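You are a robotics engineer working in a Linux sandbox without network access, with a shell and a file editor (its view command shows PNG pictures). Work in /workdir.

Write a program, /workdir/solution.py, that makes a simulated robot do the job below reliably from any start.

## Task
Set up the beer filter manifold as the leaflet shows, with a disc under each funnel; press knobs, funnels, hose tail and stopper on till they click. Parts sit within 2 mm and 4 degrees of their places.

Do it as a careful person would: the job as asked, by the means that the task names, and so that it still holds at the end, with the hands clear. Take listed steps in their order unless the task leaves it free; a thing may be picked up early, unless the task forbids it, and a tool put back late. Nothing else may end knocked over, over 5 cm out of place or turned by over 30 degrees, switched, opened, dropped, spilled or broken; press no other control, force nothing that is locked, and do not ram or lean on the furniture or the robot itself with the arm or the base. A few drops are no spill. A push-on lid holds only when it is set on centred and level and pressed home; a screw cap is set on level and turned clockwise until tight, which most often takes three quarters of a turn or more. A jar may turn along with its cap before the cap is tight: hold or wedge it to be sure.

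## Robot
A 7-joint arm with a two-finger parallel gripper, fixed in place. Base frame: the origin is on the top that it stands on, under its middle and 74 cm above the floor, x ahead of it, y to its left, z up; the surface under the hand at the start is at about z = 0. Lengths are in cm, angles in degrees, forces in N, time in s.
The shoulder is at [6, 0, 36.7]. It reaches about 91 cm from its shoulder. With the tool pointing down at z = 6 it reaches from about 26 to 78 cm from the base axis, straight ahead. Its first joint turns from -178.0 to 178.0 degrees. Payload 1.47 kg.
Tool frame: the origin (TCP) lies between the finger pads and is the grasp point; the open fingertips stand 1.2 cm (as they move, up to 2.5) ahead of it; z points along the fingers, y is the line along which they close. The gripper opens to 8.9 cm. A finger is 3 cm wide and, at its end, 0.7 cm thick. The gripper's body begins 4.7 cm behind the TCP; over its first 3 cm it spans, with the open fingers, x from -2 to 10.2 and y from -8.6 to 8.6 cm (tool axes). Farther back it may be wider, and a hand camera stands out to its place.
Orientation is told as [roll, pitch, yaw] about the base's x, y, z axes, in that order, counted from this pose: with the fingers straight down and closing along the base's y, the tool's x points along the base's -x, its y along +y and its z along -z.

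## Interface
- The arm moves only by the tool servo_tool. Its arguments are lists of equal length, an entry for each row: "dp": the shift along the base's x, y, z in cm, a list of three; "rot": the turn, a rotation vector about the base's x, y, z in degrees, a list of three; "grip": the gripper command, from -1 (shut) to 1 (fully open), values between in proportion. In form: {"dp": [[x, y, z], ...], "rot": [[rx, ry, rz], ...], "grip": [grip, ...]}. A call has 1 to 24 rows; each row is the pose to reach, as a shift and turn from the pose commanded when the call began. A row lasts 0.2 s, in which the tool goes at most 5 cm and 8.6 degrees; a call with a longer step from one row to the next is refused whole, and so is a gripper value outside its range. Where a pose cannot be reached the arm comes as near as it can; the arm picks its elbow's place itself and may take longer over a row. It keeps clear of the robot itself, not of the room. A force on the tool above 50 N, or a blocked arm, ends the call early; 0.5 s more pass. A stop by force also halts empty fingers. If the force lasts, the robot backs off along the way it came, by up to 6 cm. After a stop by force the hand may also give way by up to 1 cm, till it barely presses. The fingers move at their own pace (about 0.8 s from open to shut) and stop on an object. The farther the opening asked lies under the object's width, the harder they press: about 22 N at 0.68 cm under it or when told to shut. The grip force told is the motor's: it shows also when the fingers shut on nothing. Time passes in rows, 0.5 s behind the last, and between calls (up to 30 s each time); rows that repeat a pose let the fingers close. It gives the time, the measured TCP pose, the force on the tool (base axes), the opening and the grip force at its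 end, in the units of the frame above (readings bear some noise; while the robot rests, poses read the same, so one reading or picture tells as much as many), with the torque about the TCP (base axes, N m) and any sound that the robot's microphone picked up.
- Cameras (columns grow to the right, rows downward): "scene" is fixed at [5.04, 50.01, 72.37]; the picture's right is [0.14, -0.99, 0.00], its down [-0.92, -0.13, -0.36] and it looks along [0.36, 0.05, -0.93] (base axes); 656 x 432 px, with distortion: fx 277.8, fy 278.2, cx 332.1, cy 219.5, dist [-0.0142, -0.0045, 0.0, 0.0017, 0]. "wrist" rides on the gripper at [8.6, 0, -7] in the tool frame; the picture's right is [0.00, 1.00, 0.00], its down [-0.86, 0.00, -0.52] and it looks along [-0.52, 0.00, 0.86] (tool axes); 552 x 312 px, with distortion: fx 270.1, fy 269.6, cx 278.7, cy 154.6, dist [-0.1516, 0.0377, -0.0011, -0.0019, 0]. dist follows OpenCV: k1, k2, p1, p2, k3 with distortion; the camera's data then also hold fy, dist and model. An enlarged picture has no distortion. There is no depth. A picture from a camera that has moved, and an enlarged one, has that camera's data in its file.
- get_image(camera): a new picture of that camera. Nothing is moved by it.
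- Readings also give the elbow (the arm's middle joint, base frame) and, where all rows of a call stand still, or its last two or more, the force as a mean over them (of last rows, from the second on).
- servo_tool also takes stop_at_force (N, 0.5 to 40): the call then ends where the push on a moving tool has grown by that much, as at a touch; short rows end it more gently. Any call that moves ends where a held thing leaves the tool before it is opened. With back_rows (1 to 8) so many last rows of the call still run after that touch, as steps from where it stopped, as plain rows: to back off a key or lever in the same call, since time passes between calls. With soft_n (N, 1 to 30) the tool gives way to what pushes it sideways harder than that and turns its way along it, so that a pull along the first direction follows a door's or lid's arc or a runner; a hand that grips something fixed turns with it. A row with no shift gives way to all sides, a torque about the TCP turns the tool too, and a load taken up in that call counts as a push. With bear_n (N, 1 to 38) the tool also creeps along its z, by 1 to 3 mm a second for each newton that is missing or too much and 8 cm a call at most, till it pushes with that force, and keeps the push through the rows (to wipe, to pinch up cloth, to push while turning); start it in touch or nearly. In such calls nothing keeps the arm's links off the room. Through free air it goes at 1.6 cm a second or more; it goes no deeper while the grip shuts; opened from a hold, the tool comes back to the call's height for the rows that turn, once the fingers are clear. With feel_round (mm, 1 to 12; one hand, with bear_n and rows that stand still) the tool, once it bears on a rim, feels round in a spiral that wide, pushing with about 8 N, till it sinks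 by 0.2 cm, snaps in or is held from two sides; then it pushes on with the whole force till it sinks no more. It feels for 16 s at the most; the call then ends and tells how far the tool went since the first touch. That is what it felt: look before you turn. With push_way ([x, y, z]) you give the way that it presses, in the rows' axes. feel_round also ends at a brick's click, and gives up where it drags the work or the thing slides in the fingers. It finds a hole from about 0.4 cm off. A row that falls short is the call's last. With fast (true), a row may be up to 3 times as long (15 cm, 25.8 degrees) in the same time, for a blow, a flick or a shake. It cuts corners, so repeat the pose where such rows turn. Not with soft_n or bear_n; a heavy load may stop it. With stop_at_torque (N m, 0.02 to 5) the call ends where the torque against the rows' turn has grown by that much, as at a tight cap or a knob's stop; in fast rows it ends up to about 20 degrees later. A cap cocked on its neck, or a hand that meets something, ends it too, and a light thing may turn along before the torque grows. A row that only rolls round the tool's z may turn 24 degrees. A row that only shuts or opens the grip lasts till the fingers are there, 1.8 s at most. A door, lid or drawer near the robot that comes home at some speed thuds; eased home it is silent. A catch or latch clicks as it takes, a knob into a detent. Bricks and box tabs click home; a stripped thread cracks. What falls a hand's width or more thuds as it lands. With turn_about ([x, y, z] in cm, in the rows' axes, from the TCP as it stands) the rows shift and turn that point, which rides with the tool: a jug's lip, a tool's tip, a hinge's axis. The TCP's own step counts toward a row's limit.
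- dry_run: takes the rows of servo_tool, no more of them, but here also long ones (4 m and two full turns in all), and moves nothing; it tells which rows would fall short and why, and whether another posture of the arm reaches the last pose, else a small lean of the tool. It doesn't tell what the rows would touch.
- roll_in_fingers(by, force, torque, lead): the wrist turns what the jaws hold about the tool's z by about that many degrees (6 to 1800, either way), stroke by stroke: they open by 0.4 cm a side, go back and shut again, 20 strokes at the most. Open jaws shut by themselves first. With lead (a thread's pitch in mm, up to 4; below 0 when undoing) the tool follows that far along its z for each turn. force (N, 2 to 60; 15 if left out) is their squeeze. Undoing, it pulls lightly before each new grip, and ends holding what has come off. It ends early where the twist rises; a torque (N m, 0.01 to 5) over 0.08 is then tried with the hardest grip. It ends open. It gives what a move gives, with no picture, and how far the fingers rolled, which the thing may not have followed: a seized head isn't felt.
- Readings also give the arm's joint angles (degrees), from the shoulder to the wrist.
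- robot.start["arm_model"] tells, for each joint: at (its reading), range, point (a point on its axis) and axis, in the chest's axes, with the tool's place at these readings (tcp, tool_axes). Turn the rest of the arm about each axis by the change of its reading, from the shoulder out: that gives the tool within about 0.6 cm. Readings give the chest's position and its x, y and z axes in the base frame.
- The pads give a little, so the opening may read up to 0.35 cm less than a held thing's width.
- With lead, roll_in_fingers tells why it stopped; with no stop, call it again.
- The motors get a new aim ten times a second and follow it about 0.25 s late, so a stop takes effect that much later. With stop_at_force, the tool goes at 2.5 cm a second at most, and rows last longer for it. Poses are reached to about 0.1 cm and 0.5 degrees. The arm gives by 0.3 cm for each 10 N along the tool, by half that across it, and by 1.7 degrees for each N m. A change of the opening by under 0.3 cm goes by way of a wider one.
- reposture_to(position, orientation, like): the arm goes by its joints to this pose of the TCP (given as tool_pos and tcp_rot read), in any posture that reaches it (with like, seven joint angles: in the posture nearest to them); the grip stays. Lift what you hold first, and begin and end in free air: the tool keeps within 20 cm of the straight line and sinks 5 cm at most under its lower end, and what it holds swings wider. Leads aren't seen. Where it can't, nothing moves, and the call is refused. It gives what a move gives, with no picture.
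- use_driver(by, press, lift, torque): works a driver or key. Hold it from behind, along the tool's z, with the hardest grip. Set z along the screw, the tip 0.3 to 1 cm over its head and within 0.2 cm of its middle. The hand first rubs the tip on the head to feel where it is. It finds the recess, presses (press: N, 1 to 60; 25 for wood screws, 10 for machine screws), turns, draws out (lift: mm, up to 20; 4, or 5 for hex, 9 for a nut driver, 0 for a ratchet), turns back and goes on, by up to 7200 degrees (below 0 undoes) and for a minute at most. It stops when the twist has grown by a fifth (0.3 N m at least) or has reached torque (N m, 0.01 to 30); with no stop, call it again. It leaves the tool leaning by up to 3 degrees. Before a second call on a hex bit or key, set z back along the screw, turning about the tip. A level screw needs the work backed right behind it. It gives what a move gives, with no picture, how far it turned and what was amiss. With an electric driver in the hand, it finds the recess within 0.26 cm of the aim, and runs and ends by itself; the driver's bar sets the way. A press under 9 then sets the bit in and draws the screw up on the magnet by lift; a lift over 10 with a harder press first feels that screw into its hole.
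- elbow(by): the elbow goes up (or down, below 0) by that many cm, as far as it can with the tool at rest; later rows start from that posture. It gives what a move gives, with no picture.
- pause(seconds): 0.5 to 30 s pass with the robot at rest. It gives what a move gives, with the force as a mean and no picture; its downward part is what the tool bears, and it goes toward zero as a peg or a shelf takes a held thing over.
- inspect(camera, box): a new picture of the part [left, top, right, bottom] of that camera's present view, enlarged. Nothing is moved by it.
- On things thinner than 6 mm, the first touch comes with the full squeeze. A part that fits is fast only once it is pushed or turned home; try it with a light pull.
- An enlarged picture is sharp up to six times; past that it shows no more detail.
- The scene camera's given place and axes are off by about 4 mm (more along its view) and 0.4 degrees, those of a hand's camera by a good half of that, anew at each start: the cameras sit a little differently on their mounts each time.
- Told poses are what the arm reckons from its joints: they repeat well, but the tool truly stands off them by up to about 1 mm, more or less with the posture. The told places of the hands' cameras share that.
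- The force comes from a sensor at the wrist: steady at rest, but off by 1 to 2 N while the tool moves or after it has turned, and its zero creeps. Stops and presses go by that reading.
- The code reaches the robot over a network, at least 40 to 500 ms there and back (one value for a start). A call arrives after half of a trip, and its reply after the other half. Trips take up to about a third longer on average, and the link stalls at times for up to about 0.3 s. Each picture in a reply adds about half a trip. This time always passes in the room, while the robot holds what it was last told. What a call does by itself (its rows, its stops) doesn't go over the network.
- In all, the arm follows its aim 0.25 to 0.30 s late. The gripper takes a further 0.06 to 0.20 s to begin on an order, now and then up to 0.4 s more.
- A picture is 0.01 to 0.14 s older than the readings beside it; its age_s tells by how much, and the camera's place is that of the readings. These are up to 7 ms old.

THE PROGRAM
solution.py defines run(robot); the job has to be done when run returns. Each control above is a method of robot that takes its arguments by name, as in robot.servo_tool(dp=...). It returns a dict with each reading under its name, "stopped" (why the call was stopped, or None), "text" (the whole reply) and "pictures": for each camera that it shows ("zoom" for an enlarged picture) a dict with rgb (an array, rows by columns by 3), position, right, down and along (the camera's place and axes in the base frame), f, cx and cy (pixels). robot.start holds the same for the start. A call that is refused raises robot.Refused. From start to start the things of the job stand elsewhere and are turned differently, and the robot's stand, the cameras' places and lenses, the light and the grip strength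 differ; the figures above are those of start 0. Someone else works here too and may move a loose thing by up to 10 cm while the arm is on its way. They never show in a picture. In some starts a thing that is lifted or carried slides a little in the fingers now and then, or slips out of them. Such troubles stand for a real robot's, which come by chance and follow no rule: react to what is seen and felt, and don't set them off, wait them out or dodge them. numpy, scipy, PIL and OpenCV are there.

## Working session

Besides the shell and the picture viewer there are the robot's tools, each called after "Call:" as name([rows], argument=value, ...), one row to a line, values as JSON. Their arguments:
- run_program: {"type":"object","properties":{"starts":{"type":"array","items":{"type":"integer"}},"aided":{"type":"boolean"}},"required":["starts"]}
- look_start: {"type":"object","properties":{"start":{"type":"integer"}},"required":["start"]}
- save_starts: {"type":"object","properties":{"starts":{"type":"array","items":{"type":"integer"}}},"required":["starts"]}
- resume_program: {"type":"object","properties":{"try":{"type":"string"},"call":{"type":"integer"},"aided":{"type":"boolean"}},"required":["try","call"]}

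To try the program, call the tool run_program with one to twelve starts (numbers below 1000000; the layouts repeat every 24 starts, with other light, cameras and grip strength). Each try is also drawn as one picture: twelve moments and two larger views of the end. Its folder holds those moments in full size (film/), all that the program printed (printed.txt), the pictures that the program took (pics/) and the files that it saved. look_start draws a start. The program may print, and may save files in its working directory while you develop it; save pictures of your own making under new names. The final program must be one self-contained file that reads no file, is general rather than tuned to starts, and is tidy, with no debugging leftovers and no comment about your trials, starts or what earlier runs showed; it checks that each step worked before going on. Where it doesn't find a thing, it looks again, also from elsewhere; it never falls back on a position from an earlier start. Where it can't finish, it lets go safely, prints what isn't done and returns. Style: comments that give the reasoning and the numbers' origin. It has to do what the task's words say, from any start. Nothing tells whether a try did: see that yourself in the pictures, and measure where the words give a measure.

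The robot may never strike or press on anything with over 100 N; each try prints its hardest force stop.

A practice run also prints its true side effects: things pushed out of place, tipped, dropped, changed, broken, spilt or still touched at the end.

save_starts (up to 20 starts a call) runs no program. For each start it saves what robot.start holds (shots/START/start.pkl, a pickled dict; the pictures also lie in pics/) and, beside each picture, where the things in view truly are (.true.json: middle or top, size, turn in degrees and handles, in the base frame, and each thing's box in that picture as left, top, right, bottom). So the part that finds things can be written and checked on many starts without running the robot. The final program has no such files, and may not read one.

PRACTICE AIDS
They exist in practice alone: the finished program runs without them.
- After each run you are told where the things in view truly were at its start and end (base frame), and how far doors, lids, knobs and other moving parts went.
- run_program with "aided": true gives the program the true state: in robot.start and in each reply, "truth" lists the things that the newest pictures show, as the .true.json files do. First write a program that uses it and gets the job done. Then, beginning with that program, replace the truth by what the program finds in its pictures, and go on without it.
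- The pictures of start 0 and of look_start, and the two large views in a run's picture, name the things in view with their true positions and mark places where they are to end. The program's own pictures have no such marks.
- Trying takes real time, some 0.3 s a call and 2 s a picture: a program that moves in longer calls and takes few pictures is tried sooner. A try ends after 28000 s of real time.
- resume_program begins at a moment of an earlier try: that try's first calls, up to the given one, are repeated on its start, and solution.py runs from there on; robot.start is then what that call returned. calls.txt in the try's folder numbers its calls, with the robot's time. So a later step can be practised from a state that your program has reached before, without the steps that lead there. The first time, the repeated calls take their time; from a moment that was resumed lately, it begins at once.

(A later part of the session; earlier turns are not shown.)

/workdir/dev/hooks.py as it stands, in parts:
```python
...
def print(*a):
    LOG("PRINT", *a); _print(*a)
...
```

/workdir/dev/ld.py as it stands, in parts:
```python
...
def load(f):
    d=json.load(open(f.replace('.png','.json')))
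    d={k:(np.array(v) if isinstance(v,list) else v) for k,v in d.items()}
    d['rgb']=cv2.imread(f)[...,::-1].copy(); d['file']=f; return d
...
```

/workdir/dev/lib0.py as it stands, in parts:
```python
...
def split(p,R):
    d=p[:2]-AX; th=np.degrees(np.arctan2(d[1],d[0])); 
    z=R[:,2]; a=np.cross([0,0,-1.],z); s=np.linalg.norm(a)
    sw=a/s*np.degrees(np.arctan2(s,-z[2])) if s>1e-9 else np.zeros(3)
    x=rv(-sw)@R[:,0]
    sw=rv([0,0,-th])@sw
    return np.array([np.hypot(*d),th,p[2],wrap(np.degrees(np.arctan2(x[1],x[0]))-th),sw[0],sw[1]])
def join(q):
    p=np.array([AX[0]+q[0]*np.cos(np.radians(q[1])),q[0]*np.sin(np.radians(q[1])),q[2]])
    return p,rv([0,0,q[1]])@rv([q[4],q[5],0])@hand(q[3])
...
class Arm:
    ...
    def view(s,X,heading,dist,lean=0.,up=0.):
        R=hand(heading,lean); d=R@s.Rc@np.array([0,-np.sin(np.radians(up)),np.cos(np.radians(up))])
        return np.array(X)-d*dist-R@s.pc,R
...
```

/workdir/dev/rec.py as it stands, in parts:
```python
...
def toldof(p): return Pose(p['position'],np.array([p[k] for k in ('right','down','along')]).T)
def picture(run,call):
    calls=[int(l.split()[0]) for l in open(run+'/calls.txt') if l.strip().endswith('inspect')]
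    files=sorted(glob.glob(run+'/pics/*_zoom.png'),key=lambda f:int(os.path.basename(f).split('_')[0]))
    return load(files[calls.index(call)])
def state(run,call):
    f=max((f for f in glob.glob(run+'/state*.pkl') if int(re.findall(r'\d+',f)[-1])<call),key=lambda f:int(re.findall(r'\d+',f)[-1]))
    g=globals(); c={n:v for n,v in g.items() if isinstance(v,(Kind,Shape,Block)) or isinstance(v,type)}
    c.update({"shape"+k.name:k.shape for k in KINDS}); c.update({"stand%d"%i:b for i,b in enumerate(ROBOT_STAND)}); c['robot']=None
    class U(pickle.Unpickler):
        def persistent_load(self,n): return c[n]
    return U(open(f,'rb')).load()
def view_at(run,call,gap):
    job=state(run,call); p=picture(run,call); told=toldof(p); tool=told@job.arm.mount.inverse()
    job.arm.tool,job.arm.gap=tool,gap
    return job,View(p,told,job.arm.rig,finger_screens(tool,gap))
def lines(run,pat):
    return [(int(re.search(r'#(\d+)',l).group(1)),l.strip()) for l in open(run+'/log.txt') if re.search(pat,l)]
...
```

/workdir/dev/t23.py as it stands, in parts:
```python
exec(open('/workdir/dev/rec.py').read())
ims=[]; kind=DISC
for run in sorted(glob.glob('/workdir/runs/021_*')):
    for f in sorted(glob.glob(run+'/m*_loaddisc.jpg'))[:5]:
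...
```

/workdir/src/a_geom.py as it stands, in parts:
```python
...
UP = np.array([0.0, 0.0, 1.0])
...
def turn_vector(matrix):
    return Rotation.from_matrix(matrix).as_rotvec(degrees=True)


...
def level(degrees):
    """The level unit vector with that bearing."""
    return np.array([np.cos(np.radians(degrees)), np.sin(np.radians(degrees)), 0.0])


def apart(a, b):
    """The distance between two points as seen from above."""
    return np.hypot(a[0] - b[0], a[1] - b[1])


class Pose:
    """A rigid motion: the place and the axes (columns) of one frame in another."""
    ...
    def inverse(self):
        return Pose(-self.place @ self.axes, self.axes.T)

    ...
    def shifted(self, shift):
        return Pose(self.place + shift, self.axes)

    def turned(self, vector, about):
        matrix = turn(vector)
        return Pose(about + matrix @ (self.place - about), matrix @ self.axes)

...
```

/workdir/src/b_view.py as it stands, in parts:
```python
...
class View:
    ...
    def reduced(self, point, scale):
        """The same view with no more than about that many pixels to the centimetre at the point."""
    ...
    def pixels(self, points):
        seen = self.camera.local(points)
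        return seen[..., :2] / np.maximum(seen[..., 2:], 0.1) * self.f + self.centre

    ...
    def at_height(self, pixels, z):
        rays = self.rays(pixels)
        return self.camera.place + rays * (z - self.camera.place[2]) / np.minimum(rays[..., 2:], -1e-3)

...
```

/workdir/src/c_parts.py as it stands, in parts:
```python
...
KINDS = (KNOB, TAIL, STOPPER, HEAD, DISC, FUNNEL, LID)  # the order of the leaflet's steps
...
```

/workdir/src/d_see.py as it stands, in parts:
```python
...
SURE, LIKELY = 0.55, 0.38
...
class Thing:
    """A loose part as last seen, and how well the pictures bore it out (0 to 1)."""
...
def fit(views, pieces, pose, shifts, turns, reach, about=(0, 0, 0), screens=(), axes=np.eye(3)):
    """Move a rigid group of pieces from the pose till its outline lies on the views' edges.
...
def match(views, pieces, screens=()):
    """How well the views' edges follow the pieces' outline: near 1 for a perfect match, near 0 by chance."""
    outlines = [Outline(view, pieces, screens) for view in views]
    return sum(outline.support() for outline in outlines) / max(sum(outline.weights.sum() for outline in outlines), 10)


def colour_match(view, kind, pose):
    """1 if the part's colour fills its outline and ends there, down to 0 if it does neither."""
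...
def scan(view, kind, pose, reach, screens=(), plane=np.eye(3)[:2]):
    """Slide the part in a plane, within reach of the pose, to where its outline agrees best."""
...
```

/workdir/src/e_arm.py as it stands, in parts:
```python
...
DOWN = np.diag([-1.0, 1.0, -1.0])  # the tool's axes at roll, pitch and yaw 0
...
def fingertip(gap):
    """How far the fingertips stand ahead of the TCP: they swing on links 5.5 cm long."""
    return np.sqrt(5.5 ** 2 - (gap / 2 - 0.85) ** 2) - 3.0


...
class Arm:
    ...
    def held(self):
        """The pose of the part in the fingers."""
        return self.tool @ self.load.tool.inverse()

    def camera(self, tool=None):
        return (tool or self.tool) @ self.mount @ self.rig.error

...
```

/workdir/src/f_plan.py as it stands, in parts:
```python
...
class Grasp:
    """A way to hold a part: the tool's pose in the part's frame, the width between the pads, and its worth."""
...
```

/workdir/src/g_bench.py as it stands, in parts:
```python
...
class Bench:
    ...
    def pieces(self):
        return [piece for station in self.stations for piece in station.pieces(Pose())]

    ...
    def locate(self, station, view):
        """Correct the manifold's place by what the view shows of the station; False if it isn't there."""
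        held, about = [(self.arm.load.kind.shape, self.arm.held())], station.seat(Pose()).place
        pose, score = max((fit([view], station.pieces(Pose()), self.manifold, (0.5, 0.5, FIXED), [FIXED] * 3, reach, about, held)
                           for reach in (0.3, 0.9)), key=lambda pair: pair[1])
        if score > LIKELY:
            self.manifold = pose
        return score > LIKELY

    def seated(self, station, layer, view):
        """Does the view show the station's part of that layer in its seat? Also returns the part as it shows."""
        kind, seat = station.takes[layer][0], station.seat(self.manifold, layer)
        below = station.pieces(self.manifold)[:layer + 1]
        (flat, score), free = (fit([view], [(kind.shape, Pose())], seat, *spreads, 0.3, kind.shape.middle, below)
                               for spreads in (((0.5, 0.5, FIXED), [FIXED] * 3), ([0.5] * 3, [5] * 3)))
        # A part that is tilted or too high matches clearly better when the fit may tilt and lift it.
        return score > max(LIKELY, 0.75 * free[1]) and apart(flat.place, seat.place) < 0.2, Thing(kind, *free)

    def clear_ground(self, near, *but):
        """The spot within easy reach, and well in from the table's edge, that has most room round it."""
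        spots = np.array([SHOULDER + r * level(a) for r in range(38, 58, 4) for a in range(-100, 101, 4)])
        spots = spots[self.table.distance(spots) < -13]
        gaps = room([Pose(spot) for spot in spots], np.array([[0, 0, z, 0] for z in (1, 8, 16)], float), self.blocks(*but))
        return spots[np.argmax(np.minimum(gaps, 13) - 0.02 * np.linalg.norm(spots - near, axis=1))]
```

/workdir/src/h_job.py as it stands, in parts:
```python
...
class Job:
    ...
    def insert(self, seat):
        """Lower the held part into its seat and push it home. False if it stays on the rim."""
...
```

View /tmp/a.png

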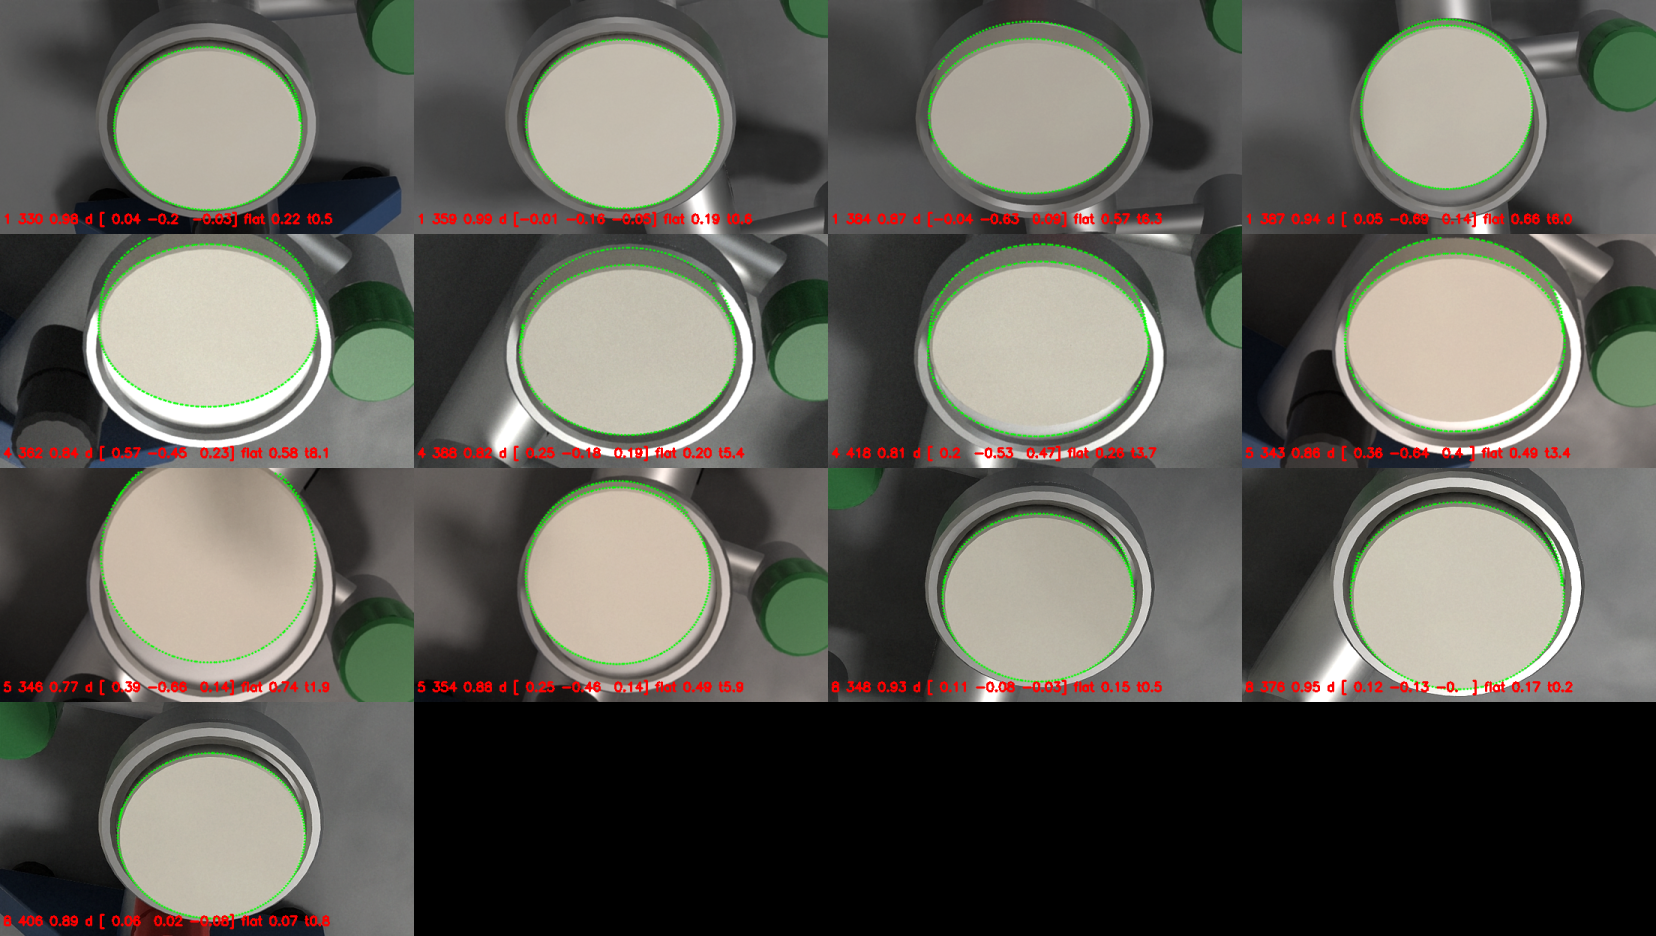

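```bash
cd /workdir && cp -r src /tmp/src_021 && python - <<'EOF'
import sys,re; sys.path.insert(0,'dev'); from sub import sub
s=open('src/g_bench.py').read()
a=s.index('    def seated(self'); b=s.index('    def clear_ground')
s=s[:a]+'''    def on_station(self, station, layer, view):
        """The station's part of that layer as the view shows it, in its seat or on its rim, and whether it is seated."""
        kind, seat = station.takes[layer][0], station.seat(self.manifold, layer)
        screens, middle = station.pieces(self.manifold)[:layer + 1] + self.arm.load_pieces(), kind.middle(seat)
        # It may be in, on top of the rim, or caught on one side. The seat's own rings would mislead a fit from one start.
        caught = [seat.shifted(UP * kind.entry / 2).turned(6 * level(a), middle) for a in range(0, 360, 60)]
        coarse = view.reduced(middle, 20)
        guesses = sorted((scan(coarse, kind, pose, 1.5, screens) for pose in [seat, seat.shifted(UP * kind.entry), *caught]),
                         key=lambda guess: -guess.score)
        things = [Thing(kind, *fit([view], [(kind.shape, Pose())], pose, [0.5] * 3, [5] * 3, 0.2, kind.shape.middle, screens))
                  for pose in [seat] + [guess.pose for guess in guesses[:4]]]

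        def is_seated(thing):
            # Its size tells its height only roughly, so its place is read off at the seat's height.
            spot = view.at_height(view.pixels(thing.middle), middle[2])
            return thing.score > LIKELY and thing.tilt < 2.5 and abs(thing.middle[2] - middle[2]) < kind.entry / 2 and apart(spot, middle) < 0.25

        best = max(things, key=lambda thing: thing.score + 0.06 * is_seated(thing))
        return best, is_seated(best)

'''+s[b:]
s=s.replace('''        held, about = [(self.arm.load.kind.shape, self.arm.held())], station.seat(Pose()).place
''','''        held, about = self.arm.load_pieces(), station.seat(Pose()).place
''')
open('src/g_bench.py','w').write(s)
sub('e_arm.py',('''    def camera(self, tool=None):''','''    def load_pieces(self):
        return [(self.load.kind.shape, self.held())] if self.load else []

    def camera(self, tool=None):'''))
EOF
cat > dev/t25.py <<'EOF'
exec(open('/workdir/dev/rec.py').read())
import time
ims=[]
for run in sorted(glob.glob('/workdir/runs/021_*')):
    if sys.argv[1:] and run[-1] not in sys.argv[1]: continue
    nums=sorted(int(re.findall(r'\d+',f)[-1]) for f in glob.glob(run+'/state*.pkl'))
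    plans=lines(run,'PLAN')
    for n,l in lines(run,r'check |  seat '):
        plan=[p for m,p in plans if m<n][-1]; name=plan.split('-> ')[1].split(' a')[0]; kind=[k for k in KINDS if 'PLAN '+k.name in plan][0]
        job,v=view_at(run,n,kind.grips[0][0]+(1.3 if 'check' in l else 0)); b=job.bench
        st=[s for s in b.stations if s.name==name][0]; layer=[k for k,_ in st.takes].index(kind); st.filled=layer
        later=[m for m in nums if m>=n]
        if later: b.manifold=state(run,later[0]+1).bench.manifold
        if 'check' not in l:
            if layer==0: continue
            layer-=1; w=kind.grips[0][0]; tip=float(re.search(r'tip \[.*?, (.*?)\]',plan).group(1))
            job.arm.load=Grasp(kind,Pose((0,0,tip+fingertip(w)),DOWN),w)
        t0=time.time(); t,ok=b.on_station(st,layer,v); seat=st.seat(b.manifold,layer); mid=t.kind.middle(seat)
        spot=v.at_height(v.pixels(t.middle),mid[2])
        print(run[-1],n,'check' if 'check' in l else 'sight',t.kind.name[-6:],ok,'%.2f dz %.2f off %.2f tilt %.1f'%(t.score,t.middle[2]-mid[2],apart(spot,mid),t.tilt),'%.1fs'%(time.time()-t0))
EOF
(OMP_NUM_THREADS=1 python dev/t25.py 14 > /tmp/o1 2>&1 &  OMP_NUM_THREADS=1 python dev/t25.py 58 > /tmp/o2 2>&1; wait); cat /tmp/o1 /tmp/o2 | sort -k4,4 -k3,3 -s | awk '{printf "%s%s", $0, (NR%2?"   |  ":"\n")}'
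```

```text
1 330 check disc True 0.98 dz -0.03 off 0.21 tilt 0.5 0.1s   |  1 359 check disc True 0.99 dz -0.05 off 0.22 tilt 0.5 0.1s
1 384 check disc False 0.87 dz 0.09 off 0.54 tilt 6.3 0.1s   |  1 387 check disc False 0.94 dz 0.13 off 0.66 tilt 6.0 0.1s
4 362 check disc False 0.85 dz 0.23 off 0.57 tilt 8.1 0.1s   |  4 388 check disc False 0.84 dz 0.81 off 0.05 tilt 1.0 0.1s
4 418 check disc False 0.81 dz 0.47 off 0.28 tilt 3.7 0.1s   |  5 343 check disc False 0.86 dz 0.39 off 0.48 tilt 3.4 0.2s
5 346 check disc False 0.78 dz 0.17 off 0.69 tilt 6.9 0.1s   |  5 354 check disc False 0.81 dz 0.30 off 0.35 tilt 5.6 0.1s
8 348 check disc True 0.92 dz -0.04 off 0.14 tilt 0.5 0.1s   |  8 376 check disc True 0.95 dz -0.00 off 0.15 tilt 0.2 0.1s
8 406 check disc True 0.88 dz -0.08 off 0.04 tilt 0.8 0.1s   |  1 405 sight disc False 0.92 dz -0.00 off 0.26 tilt 0.7 0.1s
1 438 sight disc True 0.98 dz -0.01 off 0.22 tilt 0.9 0.1s   |  1 468 sight disc False 0.97 dz 0.14 off 0.57 tilt 6.1 0.1s
4 437 sight disc False 0.78 dz 0.23 off 0.66 tilt 7.9 0.1s   |  4 440 sight disc False 0.90 dz 0.28 off 0.88 tilt 8.6 0.1s
4 449 sight disc False 0.81 dz 0.21 off 0.68 tilt 7.8 0.1s   |  4 452 sight disc False 0.90 dz 0.26 off 0.88 tilt 8.8 0.1s
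4 461 sight disc False 0.80 dz 0.21 off 0.68 tilt 7.8 0.1s   |  4 464 sight disc False 0.90 dz 0.28 off 0.87 tilt 8.3 0.1s
4 502 sight disc False 0.81 dz 0.22 off 0.67 tilt 7.9 0.1s   |  4 505 sight disc False 0.84 dz 0.27 off 0.79 tilt 8.5 0.2s
4 514 sight disc False 0.82 dz 0.24 off 0.72 tilt 7.9 0.1s   |  4 517 sight disc False 0.85 dz 0.25 off 0.83 tilt 8.3 0.1s
4 589 sight disc False 0.91 dz 0.32 off 1.07 tilt 12.0 0.1s   |  4 598 sight disc False 0.91 dz 0.38 off 1.12 tilt 14.1 0.2s
4 607 sight disc False 0.94 dz 0.41 off 1.19 tilt 17.2 0.1s   |  4 640 sight disc False 0.78 dz 0.32 off 1.13 tilt 6.7 0.1s
4 649 sight disc False 0.63 dz 0.18 off 0.11 tilt 1.3 0.1s   |  4 658 sight disc False 0.91 dz 0.30 off 1.28 tilt 2.3 0.1s
4 692 sight disc False 0.63 dz 0.14 off 0.12 tilt 6.5 0.2s   |  4 701 sight disc False 0.65 dz 0.43 off 0.01 tilt 2.9 0.1s
4 710 sight disc False 0.65 dz 0.08 off 0.09 tilt 7.2 0.1s   |  4 739 sight disc False 0.62 dz 0.37 off 0.01 tilt 8.9 0.2s
4 748 sight disc False 0.64 dz 0.31 off 0.01 tilt 8.6 0.1s   |  4 757 sight disc False 0.65 dz 0.18 off 0.04 tilt 11.5 0.1s
8 426 sight disc True 0.96 dz -0.01 off 0.13 tilt 1.3 0.1s   |  8 454 sight disc True 0.94 dz -0.00 off 0.15 tilt 0.7 0.1s
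8 483 sight disc True 0.95 dz -0.00 off 0.08 tilt 1.4 0.2s   |  1 97 check e knob True 0.91 dz 0.32 off 0.18 tilt 0.2 0.2s
1 126 check e knob True 0.92 dz -0.03 off 0.19 tilt 0.4 0.1s   |  1 157 check e knob True 0.91 dz -0.01 off 0.18 tilt 0.3 0.1s
1 186 check e tail True 0.79 dz 0.07 off 0.16 tilt 0.0 0.1s   |  4 122 check e knob True 0.84 dz 0.04 off 0.21 tilt 0.1 0.1s
4 153 check e knob True 0.86 dz 0.06 off 0.15 tilt 0.1 0.1s   |  4 180 check e knob True 0.84 dz 0.05 off 0.23 tilt 0.1 0.1s
4 209 check e tail True 0.73 dz 0.10 off 0.13 tilt 0.3 0.1s   |  5 97 check e knob True 0.92 dz -0.01 off 0.21 tilt 0.2 0.1s
5 128 check e knob True 0.89 dz 0.02 off 0.21 tilt 0.4 0.1s   |  5 155 check e knob True 0.82 dz 0.03 off 0.19 tilt 0.4 0.1s
5 184 check e tail True 0.80 dz 0.09 off 0.13 tilt 0.2 0.2s   |  8 100 check e knob True 0.76 dz -0.25 off 0.21 tilt 0.5 0.1s
8 131 check e knob True 0.79 dz 0.03 off 0.04 tilt 0.4 0.1s   |  8 159 check e knob True 0.85 dz 0.01 off 0.12 tilt 0.4 0.1s
8 189 check e tail True 0.81 dz 0.15 off 0.13 tilt 0.3 0.1s   |  1 417 check funnel True 0.95 dz 0.00 off 0.17 tilt 0.1 0.3s
1 447 check funnel True 0.94 dz 0.04 off 0.14 tilt 0.1 0.2s   |  1 483 check funnel False 0.93 dz 0.34 off 0.53 tilt 9.0 0.3s
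1 491 check funnel False 0.67 dz 0.72 off 0.50 tilt 5.4 0.3s   |  1 494 check funnel False 0.66 dz 0.73 off 0.50 tilt 5.4 0.1s
8 435 check funnel True 0.93 dz 0.06 off 0.13 tilt 0.1 0.3s   |  8 466 check funnel True 0.93 dz 0.05 off 0.14 tilt 0.1 0.2s
8 495 check funnel True 0.94 dz 0.05 off 0.18 tilt 0.1 0.2s   |  8 515 sight funnel True 0.94 dz 0.06 off 0.14 tilt 0.1 0.4s
8 540 sight funnel True 0.95 dz 0.07 off 0.12 tilt 0.1 0.2s   |  8 571 sight funnel True 0.95 dz 0.06 off 0.20 tilt 0.1 0.2s
8 524 check lid True 0.90 dz -0.01 off 0.16 tilt 0.3 0.4s   |  8 551 check lid True 0.91 dz 0.02 off 0.14 tilt 0.3 0.3s
8 583 check lid True 0.93 dz -0.01 off 0.19 tilt 0.3 0.3s   |  8 586 check lid False 0.00 dz 0.00 off 0.00 tilt 0.0 0.0s
8 589 check lid False 0.00 dz 0.00 off 0.00 tilt 0.0 0.0s   |  8 592 check lid True 0.91 dz 0.03 off 0.21 tilt 0.4 0.4s
1 242 check r head True 0.81 dz -0.02 off 0.15 tilt 0.1 0.4s   |  1 273 check r head True 0.83 dz -0.05 off 0.15 tilt 0.1 0.1s
1 305 check r head True 0.82 dz -0.01 off 0.12 tilt 0.2 0.3s   |  4 269 check r head False 0.80 dz 0.06 off 0.30 tilt 0.5 0.3s
4 303 check r head True 0.83 dz 0.02 off 0.16 tilt 0.2 0.2s   |  4 334 check r head True 0.80 dz 0.02 off 0.17 tilt 0.2 0.2s
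5 256 check r head True 0.77 dz -0.01 off 0.15 tilt 0.2 0.4s   |  5 287 check r head True 0.85 dz -0.03 off 0.18 tilt 0.2 0.3s
5 315 check r head True 0.85 dz -0.01 off 0.16 tilt 0.3 0.2s   |  8 254 check r head True 0.80 dz -0.01 off 0.19 tilt 0.2 0.3s
8 283 check r head False 0.90 dz 0.01 off 0.27 tilt 0.1 0.2s   |  8 317 check r head True 0.88 dz -0.01 off 0.23 tilt 0.1 0.2s
1 321 sight r head True 0.84 dz -0.01 off 0.15 tilt 0.3 0.3s   |  1 350 sight r head True 0.82 dz -0.01 off 0.15 tilt 0.4 0.2s
1 375 sight r head True 0.85 dz -0.04 off 0.13 tilt 0.3 0.1s   |  4 351 sight r head True 0.74 dz 0.00 off 0.14 tilt 0.2 0.6s
4 379 sight r head True 0.80 dz 0.01 off 0.11 tilt 0.1 0.3s   |  4 406 sight r head True 0.85 dz 0.00 off 0.15 tilt 0.1 0.3s
5 331 sight r head True 0.81 dz 0.00 off 0.15 tilt 0.4 0.4s   |  5 384 sight r head True 0.79 dz -0.02 off 0.13 tilt 0.3 0.3s
5 393 sight r head True 0.79 dz 0.03 off 0.15 tilt 0.3 0.3s   |  5 402 sight r head True 0.78 dz 0.00 off 0.17 tilt 0.3 0.2s
5 439 sight r head True 0.75 dz 0.01 off 0.15 tilt 0.3 0.3s   |  5 448 sight r head True 0.75 dz 0.01 off 0.11 tilt 0.2 0.2s
5 457 sight r head True 0.78 dz 0.01 off 0.11 tilt 0.4 0.2s   |  5 519 sight r head True 0.82 dz 0.01 off 0.14 tilt 0.5 0.4s
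5 534 sight r head True 0.81 dz -0.01 off 0.16 tilt 0.3 0.2s   |  5 549 sight r head True 0.80 dz 0.00 off 0.15 tilt 0.4 0.2s
5 591 sight r head True 0.83 dz 0.01 off 0.16 tilt 0.4 0.2s   |  5 606 sight r head True 0.82 dz -0.00 off 0.18 tilt 0.3 0.2s
5 619 sight r head True 0.80 dz 0.01 off 0.16 tilt 0.4 0.1s   |  5 658 sight r head True 0.81 dz 0.03 off 0.19 tilt 0.4 0.2s
5 673 sight r head True 0.79 dz 0.01 off 0.16 tilt 0.2 0.1s   |  5 687 sight r head True 0.80 dz 0.02 off 0.18 tilt 0.2 0.1s
8 336 sight r head True 0.88 dz 0.01 off 0.16 tilt 0.2 0.2s   |  8 364 sight r head True 0.87 dz 0.01 off 0.19 tilt 0.3 0.2s
8 394 sight r head True 0.87 dz -0.02 off 0.17 tilt 0.0 0.1s   |  1 212 check topper True 0.70 dz 0.17 off 0.16 tilt 0.4 0.2s
4 237 check topper True 0.70 dz 0.15 off 0.10 tilt 0.5 0.1s   |  5 216 check topper True 0.69 dz 0.20 off 0.13 tilt 0.4 0.2s
8 225 check topper True 0.58 dz 0.27 off 0.11 tilt 0.3 0.1s   |  8 228 check topper True 0.70 dz 0.15 off 0.17 tilt 0.4 0.1s
```

```bash
cd /workdir && cat > /tmp/t.py <<'EOF'
exec(open('/workdir/dev/rec.py').read())
for run,n in (('/workdir/runs/021_start4',362),('/workdir/runs/021_start4',269),('/workdir/runs/021_start1',330),('/workdir/runs/021_start8',283)):
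    job=state(run,n+1); p=picture(run,n); a=job.arm.tool@job.arm.mount; b=toldof(p); d=a.inverse()@b
    print(d.place.round(3),turn_vector(d.axes).round(3),job.arm.rig.error.place.round(2),p['f'],p['cx'],p['cy'], np.round(job.arm.mount.axes,4).tolist(), np.round(job.arm.tool.axes.T@b.axes,4).tolist())
print(open(p['file'].replace('png','json')).read())
EOF
OMP_NUM_THREADS=1 python /tmp/t.py
```

```text
[0.006 0.101 0.028] [-0.006 -0.116 -0.016] [-0.17 -0.13 -0.04] 1329.5 271.3 210.2 [[0.0003, -0.856, -0.517], [1.0, -0.0002, 0.0008], [-0.0008, -0.517, 0.856]] [[-0.0005, -0.8559, -0.5171], [1.0, 0.0001, -0.0012], [0.0011, -0.5171, 0.8559]]
[-0.022  0.067  0.109] [-0.087 -0.133 -0.016] [-0.17 -0.13 -0.04] 649.0 271.5 289.8 [[0.0003, -0.856, -0.517], [1.0, -0.0002, 0.0008], [-0.0008, -0.517, 0.856]] [[-0.0007, -0.8552, -0.5182], [1.0, 0.0001, -0.0015], [0.0013, -0.5184, 0.8552]]
[-0.039 -0.134 -0.079] [0.036 0.017 0.044] [ 0.26 -0.18  0.23] 1138.3 289.2 247.6 [[0.0007, -0.8555, -0.5178], [1.0, 0.0005, 0.0004], [-0.0001, -0.5178, 0.8555]] [[0.0002, -0.8558, -0.5173], [1.0, -0.0002, 0.0007], [-0.0007, -0.5173, 0.8558]]
[ 0.017 -0.19  -0.126] [-0.068 -0.025  0.117] [-0.12  0.15 -0.19] 915.1 261.8 257.1 [[0.0017, -0.8563, -0.5165], [1.0, 0.0015, 0.0007], [0.0002, -0.5165, 0.8563]] [[-0.0003, -0.8557, -0.5175], [1.0, -0.0006, 0.0003], [-0.0004, -0.5175, 0.8556]]
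{"position": [50.5, -3.52, 25.56], "right": [-0.5752, -0.818, -0.0013], "down": [-0.7032, 0.4938, 0.5115], "along": [-0.4178, 0.2951, -0.8592], "f": 915.1, "cx": 261.8, "cy": 257.1, "age_s": 0.032}
```

```bash
cd /workdir && python - <<'EOF'
import sys,re; sys.path.insert(0,'dev'); from sub import sub
sub('g_bench.py',('''        things = [Thing(kind, *fit([view], [(kind.shape, Pose())], pose, [0.5] * 3, [5] * 3, 0.2, kind.shape.middle, screens))
                  for pose in [seat] + [guess.pose for guess in guesses[:4]]]
''','''        fits = [fit([view], [(kind.shape, Pose())], pose, [0.5] * 3, [5] * 3, 0.2, kind.shape.middle, screens)
                for pose in [seat] + [guess.pose for guess in guesses[:4]]]
        things = [Thing(kind, pose, score * colour_match(view, kind, pose)) for pose, score in fits]
'''),('apart(spot, middle) < 0.25','apart(spot, middle) < 0.35'))
s=open('dev/t25.py').read()
s=s.replace("""            if layer==0: continue
            layer-=1; w=""","""            w=""").replace("""        t0=time.time(); t,ok""","""        for layer in ([layer] if 'check' in l else [layer,layer-1][:1+(layer>0)]):
          t,ok""").replace("        spot=v.at","          spot=v.at").replace("        print(run[-1],n,'check' if 'check' in l else 'sight',","          print(run[-1],n,'check' if 'check' in l else 'sight' if t.kind is not kind else 'EMPTY',").replace(",'%.1fs'%(time.time()-t0)",",'c%.2f'%colour_match(v,t.kind,t.pose)")
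open('dev/t25.py','w').write(s)
EOF
(OMP_NUM_THREADS=1 python dev/t25.py 14 > /tmp/o1 2>&1 &  OMP_NUM_THREADS=1 python dev/t25.py 58 > /tmp/o2 2>&1; wait); python - <<'EOF'
import collections,re
D=collections.defaultdict(list)
for l in open('/tmp/o1').read().splitlines()+open('/tmp/o2').read().splitlines():
    m=re.match(r'(\d) (\d+) (\w+) (.*?) (True|False) ([\d.-]+) dz (\S+) off (\S+) tilt (\S+) c(\S+)',l)
    if not m: print(l); continue
    D[(m[4],m[3],m[5])].append('%s/%s'%(m[6],m[10]) if m[3]!='EMPTY' else '%s:%s=%s'%(m[1],m[2],m[6]) if float(m[6])>0.3 else m[6][1:])
for k in sorted(D): print(k,' '.join(D[k]))
EOF
```

```text
('disc', 'EMPTY', 'False') .00 .00 .00 .00 .00 .00 .00 5:384=0.83 5:393=0.84 5:402=0.84 5:439=0.93 5:448=0.81 .00 .00 .00
('disc', 'EMPTY', 'True') 5:457=0.98 5:519=0.94 5:534=0.94 5:549=0.91 5:591=0.95 5:606=0.98 5:619=0.98 5:658=0.96 5:673=0.98 5:687=0.98
('disc', 'check', 'False') 0.87/1.00 0.94/1.00 0.85/1.00 0.84/1.00 0.81/1.00 0.86/1.00 0.78/1.00 0.81/1.00
('disc', 'check', 'True') 0.98/1.00 0.99/1.00 0.92/1.00 0.95/1.00 0.88/1.00
('disc', 'sight', 'False') 0.97/1.00 0.78/1.00 0.90/1.00 0.81/1.00 0.90/1.00 0.80/1.00 0.90/1.00 0.81/1.00 0.84/1.00 0.82/1.00 0.85/1.00 0.91/1.00 0.91/1.00 0.94/1.00 0.78/1.00 0.51/0.81 0.91/1.00 0.58/0.94 0.59/0.92 0.57/0.91 0.47/0.77 0.47/0.74 0.47/0.73
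('disc', 'sight', 'True') 0.92/1.00 0.98/1.00 0.96/1.00 0.94/1.00 0.95/1.00
('e knob', 'EMPTY', 'False') .00 .00 .00 .00 .00 .00 .00 .00 .00 .00 .00 .00
('e knob', 'check', 'True') 0.91/1.00 0.92/1.00 0.91/1.00 0.84/1.00 0.86/1.00 0.84/1.00 0.92/1.00 0.89/1.00 0.82/1.00 0.76/1.00 0.79/1.00 0.85/1.00
('e tail', 'EMPTY', 'False') 1:175=0.65 4:197=0.64 5:172=0.66 8:177=0.72
('e tail', 'check', 'True') 0.63/0.80 0.60/0.81 0.62/0.78 0.69/0.85
('funnel', 'EMPTY', 'False') .00 0.00 .00 .00 .00 .00 .00 .00 .00 .00 .00 .00 .00 .00 .00 .00 .00 .00 .00 .00 .00 .00 .00 .00 .00 .01 .02 .00
('funnel', 'check', 'False') 0.93/1.00 0.67/1.00 0.66/1.00
('funnel', 'check', 'True') 0.95/1.00 0.94/1.00 0.93/1.00 0.93/1.00 0.94/1.00
('funnel', 'sight', 'True') 0.94/1.00 0.95/1.00 0.95/1.00
('lid', 'EMPTY', 'False') .00 .00 .00
('lid', 'check', 'False') 0.00/0.00 0.00/0.00
('lid', 'check', 'True') 0.70/0.78 0.71/0.78 0.68/0.74 0.61/0.68
('r head', 'EMPTY', 'False') .13 .15 .08 .15 .14 .24 .28 .16 .27 .22 .12 .17
('r head', 'check', 'True') 0.81/1.00 0.83/1.00 0.82/1.00 0.80/1.00 0.83/1.00 0.80/1.00 0.77/1.00 0.85/1.00 0.85/1.00 0.80/1.00 0.90/1.00 0.88/1.00
('r head', 'sight', 'True') 0.84/1.00 0.82/1.00 0.85/1.00 0.74/1.00 0.80/1.00 0.85/1.00 0.81/1.00 0.79/1.00 0.79/1.00 0.78/1.00 0.75/1.00 0.75/1.00 0.78/1.00 0.82/1.00 0.81/1.00 0.80/1.00 0.83/1.00 0.82/1.00 0.80/1.00 0.81/1.00 0.79/1.00 0.80/1.00 0.88/1.00 0.87/1.00 0.87/1.00
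('topper', 'EMPTY', 'False') 1:203=0.59 4:225=0.54 5:204=0.60 8:213=0.62
('topper', 'check', 'True') 0.70/1.00 0.70/1.00 0.69/1.00 0.58/1.00 0.70/1.00
```

```bash
cd /workdir && grep -h -E "EMPTY (e tail|topper)" /tmp/o1 /tmp/o2; cat dev/sub.py; cat dev/brief.py
```

```text
1 175 EMPTY e tail False 0.65 dz 0.19 off 0.67 tilt 1.9 c1.00
1 203 EMPTY topper False 0.59 dz -0.03 off 0.72 tilt 0.3 c1.00
4 197 EMPTY e tail False 0.64 dz 0.24 off 0.41 tilt 1.6 c1.00
4 225 EMPTY topper False 0.54 dz -0.01 off 0.50 tilt 0.6 c1.00
5 172 EMPTY e tail False 0.66 dz 0.22 off 0.59 tilt 2.0 c1.00
5 204 EMPTY topper False 0.60 dz 0.01 off 0.65 tilt 0.4 c1.00
8 177 EMPTY e tail False 0.72 dz 0.20 off 0.64 tilt 1.9 c1.00
8 213 EMPTY topper False 0.62 dz 0.05 off 0.76 tilt 0.5 c1.00
def sub(f,*pairs):
    f='/workdir/src/'+f if '/' not in f else f
    s=open(f).read()
    for a,b in pairs:
        assert s.count(a)==1,(f,a,s.count(a)); s=s.replace(a,b)
    open(f,'w').write(s)
"""Show only the lines of a log that are out of the ordinary, with the PLAN line they belong to."""
import sys,re,ast
def nums(s): return [float(x) for x in re.findall(r'-?\d+\.?\d*',s)]
for d in sys.argv[1:]:
    print('=====',d); plan=None; shown=True
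    for l in open(f'{d}/log.txt'):
        l=l.rstrip(); m=re.match(r'\[\s*(\d+)\s+(\d+)s #(\d+)\] (.*)',l)
        if not m: print(l[:200]); continue
        n,b=m.group(3),m.group(4).strip(); odd=True
        if b.startswith('PLAN'):
            plan=f'#{n} {b}'; shown=False; v=nums(b.split('gaps')[1])
            odd=not re.search(r' t0 -> .*(valve|port|socket) a-?(0|6|13) ',b) or min(v)<0.15
            if odd: print(plan[:200]); shown=True
            continue
        if b.startswith('look ') and 'none' not in b: v=nums(b); odd=v[0]<0.55 or max(map(abs,v[1:4]))>0.3 or (abs(v[5])>0.01 and abs(v[5]-1.8)>0.01 and abs(v[5]-1)>.01)
        elif b.startswith('took'): v=nums(b); odd=max(map(abs,v[:3]))>0.15
        elif b.startswith('seat'): v=nums(b); odd='False' in b or v[0]<0.48 or max(map(abs,v[1:3]))>0.2
        elif b.startswith('load'): v=nums(b); odd=v[0]<0.55 or max(map(abs,v[1:4]))>0.3 or max(map(abs,v[4:7]))>3
        elif b.startswith('insert'): v=nums(b); odd='False' in b or abs(v[2])>0.22
        elif b.startswith('check'): v=nums(b); odd='False' in b or v[0]<0.5 or max(map(abs,v[1:3]))>0.14
        elif b.startswith(('survey','manifold','settled')) or 'it sank and bears' in b: odd=False
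        elif b.startswith('found'): odd=True; b=' '.join(x for x in re.findall(r'\w+\[[^]]*\]:\S+',b) if float(x.split(':')[1][:4])<0.62 or 't' in x.split(':')[1]); b='found %d; weak: '%len(re.findall(r'\]:',l))+b
        if odd:
            if not shown and plan: print(plan[:200]); shown=True
            print(f'   #{n}',b[:230], f'({m.group(1)}s)' if b=='END' else '')
```

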